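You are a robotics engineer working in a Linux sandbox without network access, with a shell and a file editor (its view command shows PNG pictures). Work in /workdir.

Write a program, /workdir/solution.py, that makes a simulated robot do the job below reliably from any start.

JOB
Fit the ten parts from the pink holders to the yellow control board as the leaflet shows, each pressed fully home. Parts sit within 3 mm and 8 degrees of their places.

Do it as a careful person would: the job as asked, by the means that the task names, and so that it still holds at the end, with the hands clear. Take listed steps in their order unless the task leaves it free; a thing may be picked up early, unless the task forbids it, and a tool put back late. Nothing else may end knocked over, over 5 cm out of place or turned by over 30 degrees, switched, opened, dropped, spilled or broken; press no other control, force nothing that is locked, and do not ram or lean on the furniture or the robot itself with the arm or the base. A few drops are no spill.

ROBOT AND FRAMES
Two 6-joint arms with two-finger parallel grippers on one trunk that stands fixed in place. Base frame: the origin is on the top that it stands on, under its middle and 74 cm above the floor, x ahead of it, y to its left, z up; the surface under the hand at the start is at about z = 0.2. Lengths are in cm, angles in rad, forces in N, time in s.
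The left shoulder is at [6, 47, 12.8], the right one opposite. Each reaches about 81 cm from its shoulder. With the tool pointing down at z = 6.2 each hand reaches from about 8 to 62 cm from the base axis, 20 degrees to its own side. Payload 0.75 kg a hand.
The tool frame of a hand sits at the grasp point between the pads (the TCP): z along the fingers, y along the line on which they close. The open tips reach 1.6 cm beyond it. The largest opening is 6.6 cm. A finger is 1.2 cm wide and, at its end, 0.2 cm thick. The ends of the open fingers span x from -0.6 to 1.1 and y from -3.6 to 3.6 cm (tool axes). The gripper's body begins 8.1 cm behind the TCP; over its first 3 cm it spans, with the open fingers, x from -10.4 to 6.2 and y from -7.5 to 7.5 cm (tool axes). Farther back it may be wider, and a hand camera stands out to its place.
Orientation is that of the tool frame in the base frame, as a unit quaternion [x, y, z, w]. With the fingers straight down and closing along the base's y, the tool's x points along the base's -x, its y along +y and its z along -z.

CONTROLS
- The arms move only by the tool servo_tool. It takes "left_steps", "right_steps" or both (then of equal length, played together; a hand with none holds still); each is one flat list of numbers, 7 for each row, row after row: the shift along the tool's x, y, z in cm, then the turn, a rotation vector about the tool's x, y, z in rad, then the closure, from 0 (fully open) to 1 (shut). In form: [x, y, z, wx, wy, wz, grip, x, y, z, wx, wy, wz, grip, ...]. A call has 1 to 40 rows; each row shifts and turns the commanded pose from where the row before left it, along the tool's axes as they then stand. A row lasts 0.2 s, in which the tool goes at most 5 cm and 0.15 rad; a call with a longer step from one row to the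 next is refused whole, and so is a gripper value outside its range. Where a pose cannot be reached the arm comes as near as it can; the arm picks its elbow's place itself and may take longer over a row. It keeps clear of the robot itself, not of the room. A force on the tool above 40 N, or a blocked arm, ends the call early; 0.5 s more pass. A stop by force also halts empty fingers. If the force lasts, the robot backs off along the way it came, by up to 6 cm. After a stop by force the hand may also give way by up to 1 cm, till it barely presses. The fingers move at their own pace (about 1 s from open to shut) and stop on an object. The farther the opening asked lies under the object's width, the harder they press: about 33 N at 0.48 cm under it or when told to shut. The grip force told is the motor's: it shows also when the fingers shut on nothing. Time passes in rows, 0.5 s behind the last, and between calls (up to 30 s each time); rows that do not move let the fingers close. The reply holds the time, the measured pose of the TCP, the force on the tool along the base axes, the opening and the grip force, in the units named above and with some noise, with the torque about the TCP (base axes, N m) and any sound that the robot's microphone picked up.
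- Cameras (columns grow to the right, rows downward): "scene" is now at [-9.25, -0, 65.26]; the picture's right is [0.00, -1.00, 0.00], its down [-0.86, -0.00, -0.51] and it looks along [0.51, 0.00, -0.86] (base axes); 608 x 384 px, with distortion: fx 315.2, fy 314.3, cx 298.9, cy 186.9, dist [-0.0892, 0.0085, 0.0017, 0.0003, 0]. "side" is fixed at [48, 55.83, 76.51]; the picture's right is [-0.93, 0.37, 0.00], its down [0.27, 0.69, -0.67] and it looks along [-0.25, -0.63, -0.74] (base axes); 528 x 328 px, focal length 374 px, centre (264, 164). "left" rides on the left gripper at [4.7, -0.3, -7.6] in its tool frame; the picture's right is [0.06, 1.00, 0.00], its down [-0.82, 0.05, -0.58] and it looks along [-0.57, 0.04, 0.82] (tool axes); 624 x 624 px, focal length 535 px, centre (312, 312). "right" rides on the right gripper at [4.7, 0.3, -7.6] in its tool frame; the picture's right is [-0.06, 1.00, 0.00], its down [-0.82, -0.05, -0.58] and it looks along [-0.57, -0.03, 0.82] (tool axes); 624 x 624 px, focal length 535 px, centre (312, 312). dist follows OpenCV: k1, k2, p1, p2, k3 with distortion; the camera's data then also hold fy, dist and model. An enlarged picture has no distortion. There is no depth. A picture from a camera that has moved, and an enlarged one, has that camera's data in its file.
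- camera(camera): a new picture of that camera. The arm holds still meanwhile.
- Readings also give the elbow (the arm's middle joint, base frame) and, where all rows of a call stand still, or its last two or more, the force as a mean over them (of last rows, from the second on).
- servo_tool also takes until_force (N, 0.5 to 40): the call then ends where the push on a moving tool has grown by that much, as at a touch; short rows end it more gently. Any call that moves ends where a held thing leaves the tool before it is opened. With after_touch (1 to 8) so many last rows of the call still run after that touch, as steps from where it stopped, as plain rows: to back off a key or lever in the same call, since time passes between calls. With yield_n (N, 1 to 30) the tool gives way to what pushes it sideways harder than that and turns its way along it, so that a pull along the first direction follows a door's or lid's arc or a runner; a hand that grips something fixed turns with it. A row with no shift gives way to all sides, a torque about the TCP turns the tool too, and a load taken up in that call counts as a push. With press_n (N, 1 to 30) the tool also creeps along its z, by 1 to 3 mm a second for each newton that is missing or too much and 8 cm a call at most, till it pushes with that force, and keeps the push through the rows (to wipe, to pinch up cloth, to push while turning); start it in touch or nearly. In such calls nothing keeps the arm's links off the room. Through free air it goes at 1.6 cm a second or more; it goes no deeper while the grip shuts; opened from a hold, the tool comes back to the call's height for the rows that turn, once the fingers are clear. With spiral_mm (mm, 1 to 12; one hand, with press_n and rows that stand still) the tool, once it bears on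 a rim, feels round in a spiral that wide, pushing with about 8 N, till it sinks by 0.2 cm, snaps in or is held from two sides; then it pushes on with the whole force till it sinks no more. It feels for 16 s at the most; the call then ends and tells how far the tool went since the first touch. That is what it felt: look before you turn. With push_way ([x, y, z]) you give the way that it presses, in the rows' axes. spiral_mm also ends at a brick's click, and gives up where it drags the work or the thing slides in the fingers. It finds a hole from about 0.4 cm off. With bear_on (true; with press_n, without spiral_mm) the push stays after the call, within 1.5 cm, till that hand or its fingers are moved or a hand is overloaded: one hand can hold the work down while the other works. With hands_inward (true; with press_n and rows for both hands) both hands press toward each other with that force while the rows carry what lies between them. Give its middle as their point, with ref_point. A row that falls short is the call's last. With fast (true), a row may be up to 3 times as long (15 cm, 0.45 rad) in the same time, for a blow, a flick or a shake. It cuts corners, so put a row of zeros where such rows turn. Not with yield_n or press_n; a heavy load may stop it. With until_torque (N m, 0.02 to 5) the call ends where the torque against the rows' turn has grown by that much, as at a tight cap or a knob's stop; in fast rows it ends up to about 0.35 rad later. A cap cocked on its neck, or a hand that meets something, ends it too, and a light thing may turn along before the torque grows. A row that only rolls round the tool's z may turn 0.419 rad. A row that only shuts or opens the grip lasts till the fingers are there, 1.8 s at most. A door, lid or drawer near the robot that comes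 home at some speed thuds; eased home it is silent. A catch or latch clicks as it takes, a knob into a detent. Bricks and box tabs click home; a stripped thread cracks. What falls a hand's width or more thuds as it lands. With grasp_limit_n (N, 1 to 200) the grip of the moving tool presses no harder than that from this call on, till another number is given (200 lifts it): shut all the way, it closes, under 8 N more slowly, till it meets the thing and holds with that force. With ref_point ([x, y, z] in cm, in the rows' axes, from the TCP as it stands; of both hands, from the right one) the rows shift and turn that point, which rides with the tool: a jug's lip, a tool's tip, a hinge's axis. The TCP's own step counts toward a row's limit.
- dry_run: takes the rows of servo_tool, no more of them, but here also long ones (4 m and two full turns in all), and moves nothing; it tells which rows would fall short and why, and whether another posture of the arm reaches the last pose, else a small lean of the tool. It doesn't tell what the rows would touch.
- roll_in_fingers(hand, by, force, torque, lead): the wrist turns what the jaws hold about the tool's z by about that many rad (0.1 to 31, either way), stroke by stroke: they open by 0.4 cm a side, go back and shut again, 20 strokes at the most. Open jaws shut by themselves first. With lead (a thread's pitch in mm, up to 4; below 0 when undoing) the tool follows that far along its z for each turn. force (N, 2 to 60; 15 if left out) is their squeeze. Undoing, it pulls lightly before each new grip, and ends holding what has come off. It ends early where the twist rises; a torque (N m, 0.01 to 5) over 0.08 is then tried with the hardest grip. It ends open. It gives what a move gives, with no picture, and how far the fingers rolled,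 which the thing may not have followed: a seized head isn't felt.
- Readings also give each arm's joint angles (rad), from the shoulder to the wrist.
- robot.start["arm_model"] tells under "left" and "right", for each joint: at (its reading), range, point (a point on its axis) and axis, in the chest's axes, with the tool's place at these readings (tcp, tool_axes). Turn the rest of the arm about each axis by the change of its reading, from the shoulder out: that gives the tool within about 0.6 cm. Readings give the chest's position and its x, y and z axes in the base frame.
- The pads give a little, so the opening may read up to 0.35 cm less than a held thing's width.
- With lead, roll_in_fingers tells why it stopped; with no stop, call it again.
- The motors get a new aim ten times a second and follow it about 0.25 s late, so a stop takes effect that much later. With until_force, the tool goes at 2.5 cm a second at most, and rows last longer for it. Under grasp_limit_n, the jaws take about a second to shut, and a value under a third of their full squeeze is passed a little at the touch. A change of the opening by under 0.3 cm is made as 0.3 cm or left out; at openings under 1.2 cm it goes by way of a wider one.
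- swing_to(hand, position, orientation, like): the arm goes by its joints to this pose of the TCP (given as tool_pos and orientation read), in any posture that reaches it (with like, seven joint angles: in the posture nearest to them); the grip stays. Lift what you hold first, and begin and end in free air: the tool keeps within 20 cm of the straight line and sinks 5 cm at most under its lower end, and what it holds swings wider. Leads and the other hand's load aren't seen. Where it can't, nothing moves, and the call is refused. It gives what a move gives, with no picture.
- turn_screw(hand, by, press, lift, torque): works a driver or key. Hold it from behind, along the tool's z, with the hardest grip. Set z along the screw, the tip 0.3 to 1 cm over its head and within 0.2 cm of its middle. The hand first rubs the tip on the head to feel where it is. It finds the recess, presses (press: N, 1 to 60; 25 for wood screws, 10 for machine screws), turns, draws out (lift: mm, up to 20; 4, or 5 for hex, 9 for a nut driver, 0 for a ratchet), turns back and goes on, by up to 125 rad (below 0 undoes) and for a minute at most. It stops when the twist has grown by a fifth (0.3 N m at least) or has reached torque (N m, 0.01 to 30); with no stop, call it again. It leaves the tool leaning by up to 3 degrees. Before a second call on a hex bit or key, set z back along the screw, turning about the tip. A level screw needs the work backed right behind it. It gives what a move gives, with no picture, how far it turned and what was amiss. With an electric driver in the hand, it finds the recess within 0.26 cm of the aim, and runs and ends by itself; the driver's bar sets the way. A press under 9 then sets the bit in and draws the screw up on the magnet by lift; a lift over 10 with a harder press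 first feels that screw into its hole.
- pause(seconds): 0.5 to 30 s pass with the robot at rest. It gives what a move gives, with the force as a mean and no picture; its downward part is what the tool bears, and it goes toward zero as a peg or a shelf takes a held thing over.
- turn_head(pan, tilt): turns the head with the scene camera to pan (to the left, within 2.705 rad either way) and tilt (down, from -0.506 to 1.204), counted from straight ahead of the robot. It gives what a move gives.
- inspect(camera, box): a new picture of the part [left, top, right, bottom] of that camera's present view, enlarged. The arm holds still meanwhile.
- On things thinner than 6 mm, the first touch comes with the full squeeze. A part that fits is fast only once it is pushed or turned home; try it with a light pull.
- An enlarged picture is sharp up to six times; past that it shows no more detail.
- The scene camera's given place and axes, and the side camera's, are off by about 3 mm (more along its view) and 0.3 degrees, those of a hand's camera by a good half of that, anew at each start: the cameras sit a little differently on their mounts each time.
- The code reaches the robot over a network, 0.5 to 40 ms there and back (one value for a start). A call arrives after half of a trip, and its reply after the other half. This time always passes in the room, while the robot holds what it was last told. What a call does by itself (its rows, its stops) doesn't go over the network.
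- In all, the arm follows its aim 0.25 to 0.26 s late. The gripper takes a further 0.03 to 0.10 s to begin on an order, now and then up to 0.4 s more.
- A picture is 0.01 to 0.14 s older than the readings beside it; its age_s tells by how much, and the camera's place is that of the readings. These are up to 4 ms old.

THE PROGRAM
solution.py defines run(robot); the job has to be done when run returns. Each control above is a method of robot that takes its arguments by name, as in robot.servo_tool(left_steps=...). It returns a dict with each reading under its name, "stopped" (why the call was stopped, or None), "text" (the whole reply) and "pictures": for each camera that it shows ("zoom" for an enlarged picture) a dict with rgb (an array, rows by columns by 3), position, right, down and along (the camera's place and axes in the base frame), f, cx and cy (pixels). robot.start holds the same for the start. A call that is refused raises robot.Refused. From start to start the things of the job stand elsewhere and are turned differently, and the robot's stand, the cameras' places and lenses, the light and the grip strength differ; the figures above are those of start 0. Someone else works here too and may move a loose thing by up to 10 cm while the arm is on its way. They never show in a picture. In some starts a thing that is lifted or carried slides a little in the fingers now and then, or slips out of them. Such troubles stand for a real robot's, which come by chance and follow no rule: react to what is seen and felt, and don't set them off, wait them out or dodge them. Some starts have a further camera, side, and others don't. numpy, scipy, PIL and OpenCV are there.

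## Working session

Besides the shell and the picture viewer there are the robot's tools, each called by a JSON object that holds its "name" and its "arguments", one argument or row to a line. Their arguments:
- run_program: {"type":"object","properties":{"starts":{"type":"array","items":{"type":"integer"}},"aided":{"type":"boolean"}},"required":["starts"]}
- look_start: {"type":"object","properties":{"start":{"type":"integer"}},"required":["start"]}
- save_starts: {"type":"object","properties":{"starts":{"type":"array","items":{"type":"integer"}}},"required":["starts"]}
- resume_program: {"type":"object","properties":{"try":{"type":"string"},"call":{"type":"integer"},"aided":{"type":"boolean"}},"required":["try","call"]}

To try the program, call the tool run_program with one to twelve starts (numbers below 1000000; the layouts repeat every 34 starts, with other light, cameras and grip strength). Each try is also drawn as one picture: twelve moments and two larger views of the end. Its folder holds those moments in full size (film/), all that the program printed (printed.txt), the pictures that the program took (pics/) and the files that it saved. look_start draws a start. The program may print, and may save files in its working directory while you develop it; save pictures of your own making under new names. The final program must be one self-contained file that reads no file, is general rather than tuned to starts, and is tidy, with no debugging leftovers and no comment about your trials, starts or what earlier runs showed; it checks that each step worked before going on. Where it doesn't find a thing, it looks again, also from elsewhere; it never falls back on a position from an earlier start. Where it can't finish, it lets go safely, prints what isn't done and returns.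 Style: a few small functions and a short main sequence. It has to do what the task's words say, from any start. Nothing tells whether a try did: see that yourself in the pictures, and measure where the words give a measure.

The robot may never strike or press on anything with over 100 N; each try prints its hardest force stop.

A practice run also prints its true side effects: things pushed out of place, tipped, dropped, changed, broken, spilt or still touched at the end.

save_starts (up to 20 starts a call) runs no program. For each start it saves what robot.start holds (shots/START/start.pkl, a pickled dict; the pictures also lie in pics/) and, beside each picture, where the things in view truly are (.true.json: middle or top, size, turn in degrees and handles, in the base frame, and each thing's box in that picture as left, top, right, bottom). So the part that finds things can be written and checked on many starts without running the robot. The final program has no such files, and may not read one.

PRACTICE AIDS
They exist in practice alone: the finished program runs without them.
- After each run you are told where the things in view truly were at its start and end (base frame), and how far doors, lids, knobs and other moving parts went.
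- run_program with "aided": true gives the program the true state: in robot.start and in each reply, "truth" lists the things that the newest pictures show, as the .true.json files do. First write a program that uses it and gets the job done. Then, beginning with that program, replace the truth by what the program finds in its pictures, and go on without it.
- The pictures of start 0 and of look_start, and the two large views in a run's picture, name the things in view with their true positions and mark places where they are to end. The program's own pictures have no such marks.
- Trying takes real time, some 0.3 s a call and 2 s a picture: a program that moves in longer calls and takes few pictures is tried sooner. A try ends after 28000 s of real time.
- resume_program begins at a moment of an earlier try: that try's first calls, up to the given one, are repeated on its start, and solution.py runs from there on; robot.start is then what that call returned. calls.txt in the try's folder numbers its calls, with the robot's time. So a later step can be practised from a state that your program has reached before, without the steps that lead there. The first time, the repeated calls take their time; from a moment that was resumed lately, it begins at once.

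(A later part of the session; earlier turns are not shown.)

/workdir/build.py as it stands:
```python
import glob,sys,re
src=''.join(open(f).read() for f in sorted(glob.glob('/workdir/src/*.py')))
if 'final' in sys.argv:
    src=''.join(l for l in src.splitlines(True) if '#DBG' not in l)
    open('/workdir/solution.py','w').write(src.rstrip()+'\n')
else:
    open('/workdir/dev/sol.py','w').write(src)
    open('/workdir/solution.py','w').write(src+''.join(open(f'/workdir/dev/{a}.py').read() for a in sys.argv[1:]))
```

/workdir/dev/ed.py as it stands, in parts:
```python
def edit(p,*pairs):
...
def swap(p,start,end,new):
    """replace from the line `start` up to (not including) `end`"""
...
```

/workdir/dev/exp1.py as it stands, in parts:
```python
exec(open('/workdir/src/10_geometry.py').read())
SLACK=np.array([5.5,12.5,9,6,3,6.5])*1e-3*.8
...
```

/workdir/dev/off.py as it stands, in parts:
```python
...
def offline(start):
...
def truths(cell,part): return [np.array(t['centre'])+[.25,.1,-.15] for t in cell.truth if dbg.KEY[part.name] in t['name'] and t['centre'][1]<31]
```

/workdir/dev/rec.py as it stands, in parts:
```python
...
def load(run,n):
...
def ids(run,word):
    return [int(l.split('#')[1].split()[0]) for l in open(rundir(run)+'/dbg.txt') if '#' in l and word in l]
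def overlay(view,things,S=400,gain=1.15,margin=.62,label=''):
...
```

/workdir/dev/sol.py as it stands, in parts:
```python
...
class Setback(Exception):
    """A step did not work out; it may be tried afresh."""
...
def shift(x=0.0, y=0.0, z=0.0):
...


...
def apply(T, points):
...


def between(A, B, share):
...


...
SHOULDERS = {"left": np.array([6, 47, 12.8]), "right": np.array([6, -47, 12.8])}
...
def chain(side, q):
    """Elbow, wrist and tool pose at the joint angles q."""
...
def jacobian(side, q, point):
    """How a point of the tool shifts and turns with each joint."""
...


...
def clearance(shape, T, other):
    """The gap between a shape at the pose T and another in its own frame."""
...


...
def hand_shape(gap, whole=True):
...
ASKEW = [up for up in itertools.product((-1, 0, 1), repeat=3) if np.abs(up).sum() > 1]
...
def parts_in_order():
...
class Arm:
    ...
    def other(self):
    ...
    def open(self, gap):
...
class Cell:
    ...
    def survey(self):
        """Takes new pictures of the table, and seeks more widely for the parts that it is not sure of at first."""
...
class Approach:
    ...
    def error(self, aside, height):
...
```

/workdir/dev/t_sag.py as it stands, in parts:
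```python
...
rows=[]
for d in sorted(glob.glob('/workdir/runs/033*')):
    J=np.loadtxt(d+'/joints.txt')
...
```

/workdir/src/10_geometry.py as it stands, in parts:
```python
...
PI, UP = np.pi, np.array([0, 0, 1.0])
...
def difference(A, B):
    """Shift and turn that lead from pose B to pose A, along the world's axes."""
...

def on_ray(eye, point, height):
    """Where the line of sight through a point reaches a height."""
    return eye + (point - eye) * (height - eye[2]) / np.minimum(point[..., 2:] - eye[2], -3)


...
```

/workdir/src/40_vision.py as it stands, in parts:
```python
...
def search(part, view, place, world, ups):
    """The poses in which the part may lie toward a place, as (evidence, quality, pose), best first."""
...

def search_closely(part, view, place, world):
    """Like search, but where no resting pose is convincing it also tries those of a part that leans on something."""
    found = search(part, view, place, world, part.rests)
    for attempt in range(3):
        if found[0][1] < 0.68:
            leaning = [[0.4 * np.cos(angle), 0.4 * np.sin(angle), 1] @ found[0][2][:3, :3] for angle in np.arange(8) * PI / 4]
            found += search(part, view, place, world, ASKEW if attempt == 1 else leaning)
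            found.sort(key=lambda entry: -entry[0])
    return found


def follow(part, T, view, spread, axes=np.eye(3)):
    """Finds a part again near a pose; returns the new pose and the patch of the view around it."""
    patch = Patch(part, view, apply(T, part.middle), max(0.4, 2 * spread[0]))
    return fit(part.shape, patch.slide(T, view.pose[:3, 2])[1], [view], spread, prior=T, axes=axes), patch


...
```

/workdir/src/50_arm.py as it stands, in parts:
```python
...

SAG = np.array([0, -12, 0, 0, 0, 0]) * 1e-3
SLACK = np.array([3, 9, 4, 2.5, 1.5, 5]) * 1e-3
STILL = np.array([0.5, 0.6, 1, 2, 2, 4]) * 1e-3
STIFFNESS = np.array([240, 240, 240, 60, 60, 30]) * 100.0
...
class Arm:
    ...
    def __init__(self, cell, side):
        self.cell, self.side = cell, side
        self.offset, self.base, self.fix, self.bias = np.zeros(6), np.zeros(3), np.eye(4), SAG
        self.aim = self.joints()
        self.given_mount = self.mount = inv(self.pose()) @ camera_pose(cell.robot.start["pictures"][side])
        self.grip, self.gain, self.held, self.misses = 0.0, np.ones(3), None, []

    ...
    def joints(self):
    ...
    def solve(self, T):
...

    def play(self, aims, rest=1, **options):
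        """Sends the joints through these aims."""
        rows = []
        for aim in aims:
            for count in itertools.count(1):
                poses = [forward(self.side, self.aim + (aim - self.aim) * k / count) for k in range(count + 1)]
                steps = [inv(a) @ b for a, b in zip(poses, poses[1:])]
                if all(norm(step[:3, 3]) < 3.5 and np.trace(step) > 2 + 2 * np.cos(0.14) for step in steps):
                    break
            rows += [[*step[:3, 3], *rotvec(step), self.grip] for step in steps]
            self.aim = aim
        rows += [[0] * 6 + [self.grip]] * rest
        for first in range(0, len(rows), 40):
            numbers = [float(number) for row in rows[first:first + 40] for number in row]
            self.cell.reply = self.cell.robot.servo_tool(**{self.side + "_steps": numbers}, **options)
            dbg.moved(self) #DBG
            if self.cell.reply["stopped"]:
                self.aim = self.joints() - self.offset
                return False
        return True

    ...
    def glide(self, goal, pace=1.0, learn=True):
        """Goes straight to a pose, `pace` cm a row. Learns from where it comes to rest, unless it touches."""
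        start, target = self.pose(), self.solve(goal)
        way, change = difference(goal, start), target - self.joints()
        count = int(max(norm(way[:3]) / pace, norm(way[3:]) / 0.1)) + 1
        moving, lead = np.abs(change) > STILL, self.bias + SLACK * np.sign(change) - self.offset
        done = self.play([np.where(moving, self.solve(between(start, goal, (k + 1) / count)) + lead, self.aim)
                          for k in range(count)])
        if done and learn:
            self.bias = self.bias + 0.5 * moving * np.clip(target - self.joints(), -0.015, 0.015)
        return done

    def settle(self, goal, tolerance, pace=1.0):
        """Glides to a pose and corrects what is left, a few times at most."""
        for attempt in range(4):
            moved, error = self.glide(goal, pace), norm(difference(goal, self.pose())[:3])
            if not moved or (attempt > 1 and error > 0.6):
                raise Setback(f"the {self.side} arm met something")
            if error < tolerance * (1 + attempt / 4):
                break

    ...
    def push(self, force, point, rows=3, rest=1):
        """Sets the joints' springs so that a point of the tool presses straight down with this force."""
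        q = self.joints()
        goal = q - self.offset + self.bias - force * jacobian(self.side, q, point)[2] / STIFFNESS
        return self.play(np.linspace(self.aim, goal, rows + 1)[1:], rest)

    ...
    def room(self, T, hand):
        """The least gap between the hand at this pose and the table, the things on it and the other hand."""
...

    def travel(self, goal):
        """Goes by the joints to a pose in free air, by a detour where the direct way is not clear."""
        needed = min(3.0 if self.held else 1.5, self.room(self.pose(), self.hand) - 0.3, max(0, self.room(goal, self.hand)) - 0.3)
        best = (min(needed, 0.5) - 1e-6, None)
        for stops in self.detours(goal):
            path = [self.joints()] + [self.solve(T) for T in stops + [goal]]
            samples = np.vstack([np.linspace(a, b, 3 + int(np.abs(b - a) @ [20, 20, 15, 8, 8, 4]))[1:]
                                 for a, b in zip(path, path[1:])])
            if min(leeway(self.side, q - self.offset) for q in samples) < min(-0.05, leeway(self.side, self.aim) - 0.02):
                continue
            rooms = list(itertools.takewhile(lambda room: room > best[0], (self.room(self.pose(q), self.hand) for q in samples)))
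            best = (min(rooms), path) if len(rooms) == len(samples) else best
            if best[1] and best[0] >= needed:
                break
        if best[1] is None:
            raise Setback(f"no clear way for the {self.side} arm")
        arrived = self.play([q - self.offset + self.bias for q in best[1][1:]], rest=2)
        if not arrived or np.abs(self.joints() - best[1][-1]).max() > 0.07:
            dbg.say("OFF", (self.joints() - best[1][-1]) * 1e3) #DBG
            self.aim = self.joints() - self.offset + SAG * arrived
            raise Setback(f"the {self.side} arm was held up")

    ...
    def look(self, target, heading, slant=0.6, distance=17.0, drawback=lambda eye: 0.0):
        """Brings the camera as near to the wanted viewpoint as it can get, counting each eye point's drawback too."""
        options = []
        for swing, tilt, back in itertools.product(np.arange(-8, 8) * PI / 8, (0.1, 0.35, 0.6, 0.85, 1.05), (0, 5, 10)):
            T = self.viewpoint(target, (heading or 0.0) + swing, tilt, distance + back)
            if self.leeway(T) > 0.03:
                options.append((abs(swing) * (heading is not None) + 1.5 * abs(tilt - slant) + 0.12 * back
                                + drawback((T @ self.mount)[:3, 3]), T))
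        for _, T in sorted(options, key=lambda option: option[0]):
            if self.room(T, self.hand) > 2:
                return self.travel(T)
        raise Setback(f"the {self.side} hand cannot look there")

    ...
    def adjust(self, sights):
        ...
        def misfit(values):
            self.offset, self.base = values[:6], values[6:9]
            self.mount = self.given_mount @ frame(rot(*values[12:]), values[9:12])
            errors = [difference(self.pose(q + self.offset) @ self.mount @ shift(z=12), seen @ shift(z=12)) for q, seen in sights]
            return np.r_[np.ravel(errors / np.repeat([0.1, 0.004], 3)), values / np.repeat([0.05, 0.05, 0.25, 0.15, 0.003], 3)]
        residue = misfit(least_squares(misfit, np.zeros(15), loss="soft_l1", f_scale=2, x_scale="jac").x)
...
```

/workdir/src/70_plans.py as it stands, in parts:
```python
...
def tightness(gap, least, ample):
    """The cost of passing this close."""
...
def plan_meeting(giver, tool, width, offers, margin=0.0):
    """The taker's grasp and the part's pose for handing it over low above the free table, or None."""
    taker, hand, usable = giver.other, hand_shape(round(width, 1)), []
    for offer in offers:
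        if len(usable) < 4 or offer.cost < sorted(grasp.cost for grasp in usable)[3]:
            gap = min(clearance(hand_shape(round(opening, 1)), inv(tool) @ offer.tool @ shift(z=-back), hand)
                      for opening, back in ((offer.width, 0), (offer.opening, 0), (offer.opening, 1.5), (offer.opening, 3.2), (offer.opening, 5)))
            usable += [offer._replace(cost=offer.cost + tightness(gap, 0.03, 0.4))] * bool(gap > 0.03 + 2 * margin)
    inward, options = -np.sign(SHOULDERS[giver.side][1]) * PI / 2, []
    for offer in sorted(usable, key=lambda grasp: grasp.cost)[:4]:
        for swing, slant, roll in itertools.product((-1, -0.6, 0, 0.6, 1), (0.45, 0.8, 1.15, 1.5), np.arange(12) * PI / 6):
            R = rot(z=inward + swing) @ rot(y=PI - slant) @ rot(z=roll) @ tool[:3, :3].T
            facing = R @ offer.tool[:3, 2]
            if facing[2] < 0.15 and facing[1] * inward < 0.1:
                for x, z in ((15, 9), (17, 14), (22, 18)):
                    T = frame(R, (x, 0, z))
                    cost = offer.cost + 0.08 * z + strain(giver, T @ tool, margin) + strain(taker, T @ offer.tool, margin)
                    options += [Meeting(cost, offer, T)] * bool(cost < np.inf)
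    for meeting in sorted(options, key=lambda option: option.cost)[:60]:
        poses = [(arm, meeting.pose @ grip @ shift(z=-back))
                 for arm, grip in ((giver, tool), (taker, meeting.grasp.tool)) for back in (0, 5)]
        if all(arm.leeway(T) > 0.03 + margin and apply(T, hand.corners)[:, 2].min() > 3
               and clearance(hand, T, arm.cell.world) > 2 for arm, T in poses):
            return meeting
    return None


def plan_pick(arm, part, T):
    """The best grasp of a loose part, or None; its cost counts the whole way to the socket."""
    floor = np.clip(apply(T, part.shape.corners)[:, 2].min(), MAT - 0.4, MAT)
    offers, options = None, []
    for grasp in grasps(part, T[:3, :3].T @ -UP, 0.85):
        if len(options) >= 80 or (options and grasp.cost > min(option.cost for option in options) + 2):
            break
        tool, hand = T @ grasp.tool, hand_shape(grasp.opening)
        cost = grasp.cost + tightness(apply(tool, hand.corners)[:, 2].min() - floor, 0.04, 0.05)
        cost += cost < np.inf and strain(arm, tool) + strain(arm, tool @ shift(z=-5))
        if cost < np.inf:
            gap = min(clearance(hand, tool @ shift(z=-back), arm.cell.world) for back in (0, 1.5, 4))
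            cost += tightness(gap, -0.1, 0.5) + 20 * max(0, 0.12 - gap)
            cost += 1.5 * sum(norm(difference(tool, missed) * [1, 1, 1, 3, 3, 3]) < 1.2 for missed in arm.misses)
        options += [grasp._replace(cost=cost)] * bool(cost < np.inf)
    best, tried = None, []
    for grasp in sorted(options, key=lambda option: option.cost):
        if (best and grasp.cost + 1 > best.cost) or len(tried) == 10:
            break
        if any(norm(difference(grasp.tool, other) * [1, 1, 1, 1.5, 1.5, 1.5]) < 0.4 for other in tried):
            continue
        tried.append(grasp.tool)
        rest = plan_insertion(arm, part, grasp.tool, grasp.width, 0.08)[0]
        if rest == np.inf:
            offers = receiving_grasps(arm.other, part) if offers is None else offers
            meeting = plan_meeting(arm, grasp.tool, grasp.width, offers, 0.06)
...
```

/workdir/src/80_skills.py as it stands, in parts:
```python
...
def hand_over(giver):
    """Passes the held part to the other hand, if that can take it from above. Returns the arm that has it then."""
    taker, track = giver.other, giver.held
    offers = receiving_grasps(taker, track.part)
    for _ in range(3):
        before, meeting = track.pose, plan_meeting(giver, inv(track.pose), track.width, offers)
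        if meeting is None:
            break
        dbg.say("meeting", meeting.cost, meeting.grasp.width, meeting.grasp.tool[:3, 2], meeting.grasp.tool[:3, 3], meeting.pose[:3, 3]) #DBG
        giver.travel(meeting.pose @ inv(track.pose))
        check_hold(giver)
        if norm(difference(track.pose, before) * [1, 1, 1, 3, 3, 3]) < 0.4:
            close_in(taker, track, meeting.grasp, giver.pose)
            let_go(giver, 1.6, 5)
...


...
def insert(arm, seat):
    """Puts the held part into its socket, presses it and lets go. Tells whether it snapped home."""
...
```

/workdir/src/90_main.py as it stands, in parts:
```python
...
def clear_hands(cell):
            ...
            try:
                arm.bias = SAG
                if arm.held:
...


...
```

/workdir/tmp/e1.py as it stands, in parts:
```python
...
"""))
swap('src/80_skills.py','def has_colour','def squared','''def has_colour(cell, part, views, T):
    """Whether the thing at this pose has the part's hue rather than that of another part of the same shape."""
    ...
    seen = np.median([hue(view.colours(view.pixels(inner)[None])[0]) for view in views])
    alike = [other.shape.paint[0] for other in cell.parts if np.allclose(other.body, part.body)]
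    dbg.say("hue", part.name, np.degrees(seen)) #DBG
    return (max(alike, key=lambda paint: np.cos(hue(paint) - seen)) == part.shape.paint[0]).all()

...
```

```bash
cd /workdir && cat dev/ed.py; diff -rq src old/src_ctx7a
```

```text
def edit(p,*pairs):
    p='/workdir/src/'+p if '/' not in p else p
    s=open(p).read()
    for a,b in pairs:
        assert s.count(a)==1,(p,a,s.count(a))
        s=s.replace(a,b)
    open(p,'w').write(s)
def swap(p,start,end,new):
    """replace from the line `start` up to (not including) `end`"""
    p='/workdir/src/'+p; s=open(p).read()
    assert s.count(start)==1,(p,start,s.count(start))
    i=s.index(start); j=s.index(end,i+1) if end else len(s)
    open(p,'w').write(s[:i]+new+s[j:])
Files src/40_vision.py and old/src_ctx7a/40_vision.py differ
```

```bash
cd /workdir && cp old/src_ctx7a/40_vision.py src/ && sed -i "s#p='/workdir/src/'+p; s=open#p='/workdir/src/'+p if '/' not in p else p; s=open#" dev/ed.py && python3 tmp/e1.py && python3 build.py && cd dev && cat > t_search.py <<'E'
from rec import *
import glob,re,sys,time
dbg.say=lambda *a:None
by={p.name:p for p in parts_in_order()}
for d in sorted(glob.glob('/workdir/runs/'+sys.argv[1]+'*')):
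    out=[]
    for l in open(d+'/dbg.txt',errors='ignore'):
        m=re.search(r'#(\d+) examine (.*?) (\d\.\d\d)',l)
        if not m or float(m[3])>float(sys.argv[2]): continue
        n=int(m[1]); part=by[m[2]]; v,r=load(d.split('/')[-1],n); T=r['T'][0]; t0=time.time()
        f=search_closely(part,v,apply(T,part.middle),v.blockers[-1][0])
        e=dbg.error(v,part,f[0][2]); print(d[-2:],n,part.name,m[3],l.split('[')[2].split()[0],'->',f'{f[0][1]:.2f} {f[0][0]:.1f}',e[e.find('err'):],f'{time.time()-t0:.0f}s',flush=True)
E
(python3 t_search.py 033 0.68 > ../tmp/o1.txt &  python3 t_survey.py 46 47 48 49 50 51 52 53 54 55 56 57 > ../tmp/o2.txt; wait); cat ../tmp/o1.txt ../tmp/o2.txt | cut -c1-200
```

```text
Traceback (most recent call last):
  File "/workdir/dev/t_search.py", line 11, in <module>
    f=search_closely(part,v,apply(T,part.middle),v.blockers[-1][0])
  File "/workdir/dev/sol.py", line 594, in search_closely
    found = search(part, view, place, world, part.rests)
  File "/workdir/dev/sol.py", line 586, in search
    T = fit(part.shape, T, [view], (0.6, 0.6, 0.25, 0.3, 0.3, 0.4), (12,) * (view.scale(spot) > 35) + (8, 5, 3, 3))
                                                                    ~~~~~~^~~~~~~~~~~~~~~~~~~~~~~~~
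TypeError: can't multiply sequence by non-int of type 'numpy.bool'
Traceback (most recent call last):
  File "/workdir/dev/t_survey.py", line 4, in <module>
    cell=offline(s); t0=time.process_time(); cell.survey(); out=[]
                                             ~~~~~~~~~~~^^
  File "/workdir/dev/sol.py", line 1063, in survey
    fresh += [self.sight(part, place, fresh) for part in self.parts if part not in self.fitted and part not in self.loose
              ~~~~~~~~~~^^^^^^^^^^^^^^^^^^^^
  File "/workdir/dev/sol.py", line 1092, in sight
    seen = Sighting(*search(part, view, place, self.world, part.rests)[0], part, place)
                     ~~~~~~^^^^^^^^^^^^^^^^^^^^^^^^^^^^^^^^^^^^^^^^^^^
  File "/workdir/dev/sol.py", line 586, in search
    T = fit(part.shape, T, [view], (0.6, 0.6, 0.25, 0.3, 0.3, 0.4), (12,) * (view.scale(spot) > 35) + (8, 5, 3, 3))
                                                                    ~~~~~~^~~~~~~~~~~~~~~~~~~~~~~~~
TypeError: can't multiply sequence by non-int of type 'numpy.bool'
```

```bash
cd /workdir && sed -i 's/(12,) \* (view.scale(spot) > 35) + (8, 5, 3, 3))/(12, 8, 5, 3, 3)[int(view.scale(spot) < 35):])/' src/40_vision.py && python3 build.py && cd dev && (python3 t_search.py 033 0.68 > ../tmp/o1.txt &  python3 t_survey.py 46 47 48 49 50 51 52 53 54 55 56 57 > ../tmp/o2.txt; wait); cat ../tmp/o1.txt ../tmp/o2.txt | cut -c1-200
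```

```text
47 185 controller card 0.57 11.12 -> 0.65 11.3 err [ 0.12 -1.15  0.6 ] yaw 180 tilt 29/0 13s
48 237 grey plug 0.61 11.61 -> 0.61 11.5 err [ 0.17 -0.15  0.04] yaw 1 tilt 176/180 4s
48 253 grey plug 0.67 15.57 -> 0.66 15.3 err [ 0.06 -0.28  0.25] yaw 54 tilt 90/90 4s
49 197 controller card 0.65 15.37 -> 0.64 15.2 err [-0.44 -0.24  0.01] yaw -1 tilt 3/0 13s
50 138 relay K2 0.56 2.64 -> 0.75 12.0 err [ 0.37  0.16 -0.26] yaw -14 tilt 91/94 6s
50 162 controller card 0.63 13.43 -> 0.62 13.5 err [ 0.7   0.34 -0.07] yaw -1 tilt 1/0 13s
51 102 red fuse 0.00 0.19 -> 0.59 0.9 err [-22.48  20.52   4.  ] yaw 60 tilt 158/88 8s
51 123 red fuse 0.52 -0.01 -> 0.57 0.4 err [-11.16  -8.57   1.14] yaw 165 tilt 87/88 4s
51 153 red fuse 0.59 -0.64 -> 0.66 -0.4 err [-12.96  -8.51   0.03] yaw 161 tilt 91/88 4s
51 181 red fuse 0.00 0.2 -> 0.25 0.3 err [-19.47  11.7    1.27] yaw 91 tilt 176/88 8s
51 193 red fuse 0.54 1.13 -> 0.83 0.2 err [-23.13  26.86   3.66] yaw 69 tilt 180/88 1s
51 320 grey plug 0.68 13.55 -> 0.68 13.7 err [ 0.46 -0.05  0.01] yaw -1 tilt 85/90 4s
52 241 display 0.60 17.55 -> 0.70 21.8 err [ 0.44  0.28 -0.24] yaw 1 tilt 88/90 1s
54 113 orange fuse 0.55 1.71 -> 0.79 1.9 err [ 7.42 -5.59  3.74] yaw -162 tilt 45/70 5s
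54 136 orange fuse 0.48 3.22 -> 0.24 -4.0 err [ 3.76 34.75  0.98] yaw -67 tilt 176/70 4s
54 201 controller card 0.56 6.51 -> 0.62 13.2 err [-0.41 -0.92 -0.03] yaw -2 tilt 4/0 13s
54 224 green plug 0.63 9.44 -> 0.78 18.6 err [-0.14 -0.48 -0.22] yaw -1 tilt 106/111 1s
55 208 grey plug 0.60 10.01 -> 0.81 18.3 err [-0.02  0.28  0.08] yaw -1 tilt 87/90 2s
56 121 relay K1 0.51 7.11 -> 0.69 15.4 err [ 0.15  0.04 -0.31] yaw -6 tilt 89/90 1s
56 168 controller card 0.54 6.18 -> 0.56 9.5 err [ 0.15 -0.03  0.03] yaw -4 tilt 1/0 13s
56 198 green plug 0.67 14.18 -> 0.85 21.0 err [-0.01 -0.07  0.09] yaw -0 tilt 68/67 1s
57 119 relay K1 0.54 5.99 -> 0.82 19.7 err [ 0.46 -0.39 -0.13] yaw -6 tilt 71/70 3s
57 131 relay K1 0.00 0.1 -> 0.63 2.1 err [-12.39  -2.     0.66] yaw -82 tilt 8/70 10s
57 134 relay K1 0.00 0.42 -> 0.00 1.0 err [ 5.34 -9.1   0.  ] yaw 99 tilt 90/90 9s
57 142 relay K1 0.57 8.38 -> 0.84 19.2 err [ 0.47 -0.44 -0.1 ] yaw -5 tilt 70/70 2s
57 197 controller card 0.44 3.86 -> 0.53 9.3 err [ 0.04 -0.55  0.  ] yaw -3 tilt 4/0 13s
57 215 green plug 0.67 16.3 -> 0.80 23.2 err [ 0.55 -0.14  0.26] yaw -1 tilt 86/89 2s
46 35s 54 
47 35s 46 BAD relay K2 23.0/0.79 vs -7.1/0.46; BAD grey plug - vs 5.5/0.44; BAD display - vs 8.8/0.38
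48 24s 38 red fuse 14.6/0.61 vs 1.7/0.66
49 30s 38 
50 20s 30 
51 27s 38 
52 28s 38 
53 33s 46 
54 33s 38 BAD green fus - vs 1.4/0.36
55 22s 30 
56 21s 30 
57 21s 30 
```

```bash
cd /workdir && python3 - <<'E'
import sys; sys.path.insert(0,'dev'); from ed import *
swap('40_vision.py','def search_closely','def follow','''def search_closely(part, view, place, world):
    """Like search, but where no resting pose is convincing it also tries those of a part that leans on something."""
    found = search(part, view, place, world, part.rests)
    for attempt in range(3):
        if found[0][1] < 0.68:
            leaning = [[0.4 * np.cos(angle), 0.4 * np.sin(angle), 1] @ found[0][2][:3, :3] for angle in np.arange(8) * PI / 4]
            more = search(part, view, place, world, ASKEW if attempt == 1 else leaning)
            found = sorted(found + [(evidence - 1.5, *rest) for evidence, *rest in more], key=lambda entry: -entry[0])
    return [entry for k, entry in enumerate(found) if not any(alike(entry[2], better[2], 0.4) for better in found[:k])]


''')
edit('10_geometry.py',('''def on_ray(''','''def alike(A, B, tolerance):
    """Whether two poses place the points within a few cm of their origin about equally."""
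    return norm(difference(A, B) * [1, 1, 1, 3, 3, 3]) < tolerance


def on_ray('''))
edit('80_skills.py',("if norm(difference(track.pose, before) * [1, 1, 1, 3, 3, 3]) < 0.4:","if alike(track.pose, before, 0.4):"),
("""    alike = [other.shape.paint[0] for other""","""    paints = [other.shape.paint[0] for other"""),("(max(alike, key","(max(paints, key"))
edit('70_plans.py',("sum(norm(difference(tool, missed) * [1, 1, 1, 3, 3, 3]) < 1.2 for missed in arm.misses)","sum(alike(tool, missed, 1.2) for missed in arm.misses)"))
E
python3 build.py; cd dev; python3 - <<'E'
from off import *
dbg.say=lambda *a:None; dbg.stock=lambda *a:None
for s in (47,54):
    cell=offline(s); cell.survey()
    for p,T in cell.loose.items():
        e=min((apply(T,p.middle)-t for t in truths(cell,p)),key=norm)
        if norm(e)>.8: print(s,p.name,apply(T,p.middle),e)
E
python3 - <<'E'
import numpy as np
R=np.load('/workdir/tmp/sag.npy')
for j in (3,4,5):
    print(j,[np.percentile(R[sel,5+j],[10,50,90]).round(1) for sel in (R[:,11+j]<-60,(R[:,11+j]<-3)&(R[:,11+j]>-60),(R[:,11+j]>3)&(R[:,11+j]<60),R[:,11+j]>60)])
E
```

```text
47 display [17.74 -1.32  1.2 ] [ 0.29 -1.02  0.15]
47 red fuse [ 41.87 -10.78   0.62] [ 0.12 -0.78  0.17]
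47 relay K1 [46.94 23.69  1.48] [ 0.09 -0.81  0.13]
47 orange fuse [41.01  8.71  0.63] [ 0.06 -0.79  0.18]
47 green plug [40.   14.62  0.91] [ 0.05 -0.88  0.16]
47 green fuse [40.9  -3.91  0.65] [ 0.05 -0.81  0.2 ]
47 relay K2 [14.77 14.53  1.45] [ 0.12 -0.97  0.3 ]
47 grey plug [18.39  2.4   0.77] [ 0.34 -3.4   0.02]
54 controller card [ 30.84 -25.47   3.21] [-0.61 -0.57  0.16]
54 display [35.42 -7.66  1.19] [-0.73 -0.66  0.14]
54 red fuse [ 22.62 -16.54   0.67] [-0.53 -0.64 -0.08]
54 green fuse [17.47 26.98  0.62] [-0.58 -0.82  0.17]
54 relay K1 [41.35 -6.74  1.45] [-0.6  -0.64  0.1 ]
54 relay K2 [15.29 10.2   1.46] [-0.56 -0.7   0.21]
54 grey plug [38.57 -0.75  0.9 ] [-0.68 -0.65  0.15]
54 knob [ 37.54 -30.47   1.04] [-0.71 -0.57  0.19]
54 orange fuse [18.57  3.35  0.57] [-0.68 -0.55 -0.18]
3 [array([-1.2,  4. , 11.2]), array([-3. ,  1. ,  6.6]), array([-4.7, -0.3,  3.9]), array([-8.3, -2.3,  2. ])]
4 [array([-3.7,  1.9,  8.2]), array([-5.8,  0. ,  6.2]), array([-6.4, -0.4,  5. ]), array([-7.8, -2. ,  3.9])]
5 [array([-0. ,  5.7, 12. ]), array([-2.2,  3.2,  9.2]), array([-9. , -3.3,  2.4]), array([-11.6,  -5.6,   0.5])]
```

```bash
cd /workdir && python3 - <<'E'
import sys; sys.path.insert(0,'dev'); from ed import *
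edit('50_arm.py',
("""SAG = np.array([0, -12, 0, 0, 0, 0]) * 1e-3
SLACK = np.array([3, 9, 4, 2.5, 1.5, 5]) * 1e-3
""",""),
("np.zeros(6), np.zeros(3), np.eye(4), SAG\n","np.zeros(6), np.zeros(3), np.eye(4), np.zeros(6)\n"),
("""    def play(self, aims""","""    def aim_for(self, q, way):
        \"\"\"The aim that brings joints to q, turning these ways: it leads them against the arm's weight and friction.\"\"\"
        elbow, wrist, _ = chain(self.side, q)
        lever = (0.25 * elbow + 0.75 * wrist - SHOULDERS[self.side])[:2] @ [np.cos(q[0]), np.sin(q[0])]
        sag, slack = np.array([[0, 2.2 + 0.43 * lever, 9, 0, 0, 0], [3.5, 2 + 0.22 * lever, 6, 2.5, 1.5, 5]]) * 1e-3
        return q - self.offset + self.bias - sag + slack * np.sign(way)

    def play(self, aims"""),
("""        moving, lead = np.abs(change) > STILL, self.bias + SLACK * np.sign(change) - self.offset
        done = self.play([np.where(moving, self.solve(between(start, goal, (k + 1) / count)) + lead, self.aim)
""","""        moving = np.abs(change) > STILL
        done = self.play([np.where(moving, self.aim_for(self.solve(between(start, goal, (k + 1) / count)), change), self.aim)
"""),
("""        for attempt in range(4):
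            moved, error""","""        for attempt in range(5):
            moved, error"""),
("(attempt > 1 and error > 0.6)","(attempt > 2 and error > 0.6)"),
("""        goal = q - self.offset + self.bias - force * jacobian(self.side, q, point)[2] / STIFFNESS
""","""        goal = self.aim_for(q, np.array([0, 1, 1, 0, 0, 0]) * force) - force * jacobian(self.side, q, point)[2] / STIFFNESS
"""),
("""    def travel(self, goal):
        \"\"\"Goes by the joints to a pose in free air, by a detour where the direct way is not clear.\"\"\"
""","""    def route(self, goal):
        \"\"\"The joint angles by way of which the arm gets to a pose through free air, or None.\"\"\"
"""),
("""        if best[1] is None:
            raise Setback(f"no clear way for the {self.side} arm")
        arrived = self.play([q - self.offset + self.bias for q in best[1][1:]], rest=2)
        if not arrived or np.abs(self.joints() - best[1][-1]).max() > 0.07:
            dbg.say("OFF", (self.joints() - best[1][-1]) * 1e3) #DBG
            self.aim = self.joints() - self.offset + SAG * arrived
            raise""","""        return best[1]

    def travel(self, goal, path=None):
        path = path or self.route(goal)
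        if path is None:
            raise Setback(f"no clear way for the {self.side} arm")
        if not self.play([self.aim_for(b, b - a) for a, b in zip(path, path[1:])], rest=2):
            raise Setback(f"the {self.side} arm met something")
        if np.abs(self.joints() - path[-1]).max() > 0.07:
            self.play([], rest=5)
        if np.abs(self.joints() - path[-1]).max() > 0.07:
            dbg.say("OFF", (self.joints() - path[-1]) * 1e3) #DBG
            self.aim = self.aim_for(self.joints(), 0)
            raise"""),
("""        for _, T in sorted(options, key=lambda option: option[0]):
            if self.room(T, self.hand) > 2:
                return self.travel(T)
""","""        free = (T for _, T in sorted(options, key=lambda option: option[0]) if self.room(T, self.hand) > 2)
        for T in itertools.islice(free, 12):
            if path := self.route(T):
                return self.travel(T, path)
"""),
("np.repeat([0.05, 0.05, 0.25, 0.15, 0.003], 3)","np.repeat([0.05, 0.05, 0.4, 0.15, 0.003], 3)"),
)
edit('90_main.py',("arm.bias = SAG","arm.bias = np.zeros(6)"))
edit('70_plans.py',
("        if len(options) >= 80 or (options and grasp.cost > min(option.cost for option in options) + 2):","        if len(options) >= 200 or (options and grasp.cost > min(option.cost for option in options) + 4):"),
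("or len(tried) == 10:","or len(tried) == 24:"),
("offer.cost + tightness(gap, 0.03, 0.4))]","offer.cost + (2 if margin else 1) * tightness(gap, 0.03, 0.45))]"),
)
E
python3 build.py; grep -n "SAG\|SLACK" src/*.py; cat dev/t_picks.py; cd dev; time python3 t_picks.py 48 54 | cut -c1-250
```

```text
from off import *
dbg.say=lambda *a:None; dbg.stock=lambda *a:None
import os
for s in ([int(a) for a in sys.argv[1:]] or paths()):
    cell=offline(s); out=[]; t0=time.process_time()
    f=f'/workdir/tmp/loose{s}.pkl'
    if not os.path.exists(f): cell.survey(); pickle.dump({p.name:T for p,T in cell.loose.items()},open(f,'wb'))
    loose=pickle.load(open(f,'rb')); cell.scenery=find_holders(cell.tiles)+find_leaflets(cell.tiles,cell.board)
    cell.loose={p:loose[p.name] for p in cell.parts if p.name in loose}
    for p in cell.parts:
        if p in cell.loose:
            T=cell.loose.pop(p); cell.rebuild(); arm,g=best_pick(cell,p,T)
            out.append(f"{arm.side[0]}{g.cost:.1f}/{g.width:.1f}" if g else f'NOGRASP({p.name})')
        else: out.append('UNSEEN')
        cell.fitted.append(p)
    print(s,f'{time.process_time()-t0:.0f}s',' '.join(out),flush=True)
48 166s l4.4/2.9 r3.2/2.9 l3.1/2.9 r2.7/2.6 l3.3/2.6 r1.5/5.0 r2.3/3.0 l5.9/1.4 r4.0/4.6 l5.6/2.0
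54 104s l4.4/2.9 r7.6/3.4 l12.2/2.9 r2.8/2.6 l2.8/2.6 r1.5/5.0 l2.8/3.0 l4.3/2.2 r2.2/4.6 r0.3/2.0
real	4m36.025s
user	4m31.042s
sys	0m0.205s
```

```bash
cd /workdir/dev && python3 -m cProfile -s cumtime t_picks.py 54 | head -32 | cut -c1-140
```

```text
54 142s l4.4/2.9 r7.6/3.4 l12.2/2.9 r2.8/2.6 l2.8/2.6 r1.5/5.0 l2.8/3.0 l4.3/2.2 r2.2/4.6 r0.3/2.0
         112031242 function calls (111755876 primitive calls) in 145.292 seconds

   Ordered by: cumulative time

   ncalls  tottime  percall  cumtime  percall filename:lineno(function)
    514/1    0.006    0.000  145.369  145.369 {built-in method builtins.exec}
        1    0.001    0.001  145.369  145.369 t_picks.py:1(<module>)
       10    0.004    0.000  142.606   14.261 sol.py:1268(best_pick)
       20    0.309    0.015  142.601    7.130 sol.py:1236(plan_pick)
      213    2.572    0.012  117.629    0.552 sol.py:1209(plan_meeting)
   269917    8.062    0.000   88.130    0.000 sol.py:228(clearance)
797458/538428    0.434    0.000   83.216    0.000 {built-in method builtins.min}
   296130    1.437    0.000   67.845    0.000 sol.py:1214(<genexpr>)
   539834   21.307    0.000   58.851    0.000 sol.py:192(distance)
   384926    0.853    0.000   33.703    0.000 sol.py:1170(strain)
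   395775    2.034    0.000   30.354    0.000 sol.py:676(solve)
  6990638   24.042    0.000   24.042    0.000 {method 'reduce' of 'numpy.ufunc' objects}
   395779    7.783    0.000   21.774    0.000 sol.py:110(backward)
   539927    0.611    0.000   15.866    0.000 _shape_base_impl.py:810(split)
  4738005    1.916    0.000   15.264    0.000 {method 'max' of 'numpy.ndarray' objects}
   539927    6.799    0.000   15.097    0.000 _shape_base_impl.py:749(array_split)
    16340    0.056    0.000   14.911    0.001 sol.py:1247(<genexpr>)
  4739073    1.212    0.000   13.351    0.000 _methods.py:41(_amax)
  1121641    3.932    0.000   12.374    0.000 _linalg.py:2623(norm)
   912477    5.376    0.000   11.882    0.000 _linalg.py:557(inv)
    22233    0.019    0.000   11.136    0.001 {built-in method builtins.all}
    16748    0.044    0.000   11.118    0.001 sol.py:1230(<genexpr>)
  1280973    0.987    0.000   10.160    0.000 sol.py:33(rot)
  1280973    8.420    0.000    8.420    0.000 {Rodrigues}
  6080837    2.709    0.000    7.995    0.000 fromnumeric.py:51(_wrapfunc)
   601021    7.178    0.000    7.277    0.000 sol.py:56(apply)
```

```bash
cd /workdir && python3 - <<'E'
import sys; sys.path.insert(0,'dev'); from ed import *
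swap('70_plans.py','''        if len(usable) < 4 or offer.cost <''','''    inward, options =''','''        if len(usable) >= 4 and offer.cost >= sorted(grasp.cost for grasp in usable)[3]:
            break
        gap, relative = np.inf, inv(tool) @ offer.tool
        for opening, back in [(offer.width, 0)] + [(offer.opening, back) for back in (0, 1.5, 3.2, 5)]:
            gap = min(gap, clearance(hand_shape(round(opening, 1)), relative @ shift(z=-back), hand))
            if gap < 0.03 + 2 * margin:
                break
        else:
            usable.append(offer._replace(cost=offer.cost + (2 if margin else 1) * tightness(gap, 0.03, 0.45)))
''')
E
python3 build.py; cd dev; time python3 t_picks.py 54 | cut -c1-250; cd ..; rm -rf runs/033*/pics
```

```text
54 68s l4.4/2.9 r7.6/3.4 l12.2/2.9 r2.8/2.6 l2.8/2.6 r1.5/5.0 l2.8/3.0 l4.3/2.2 r2.2/4.6 r0.3/2.0
real	1m10.088s
user	1m8.997s
sys	0m0.210s
```

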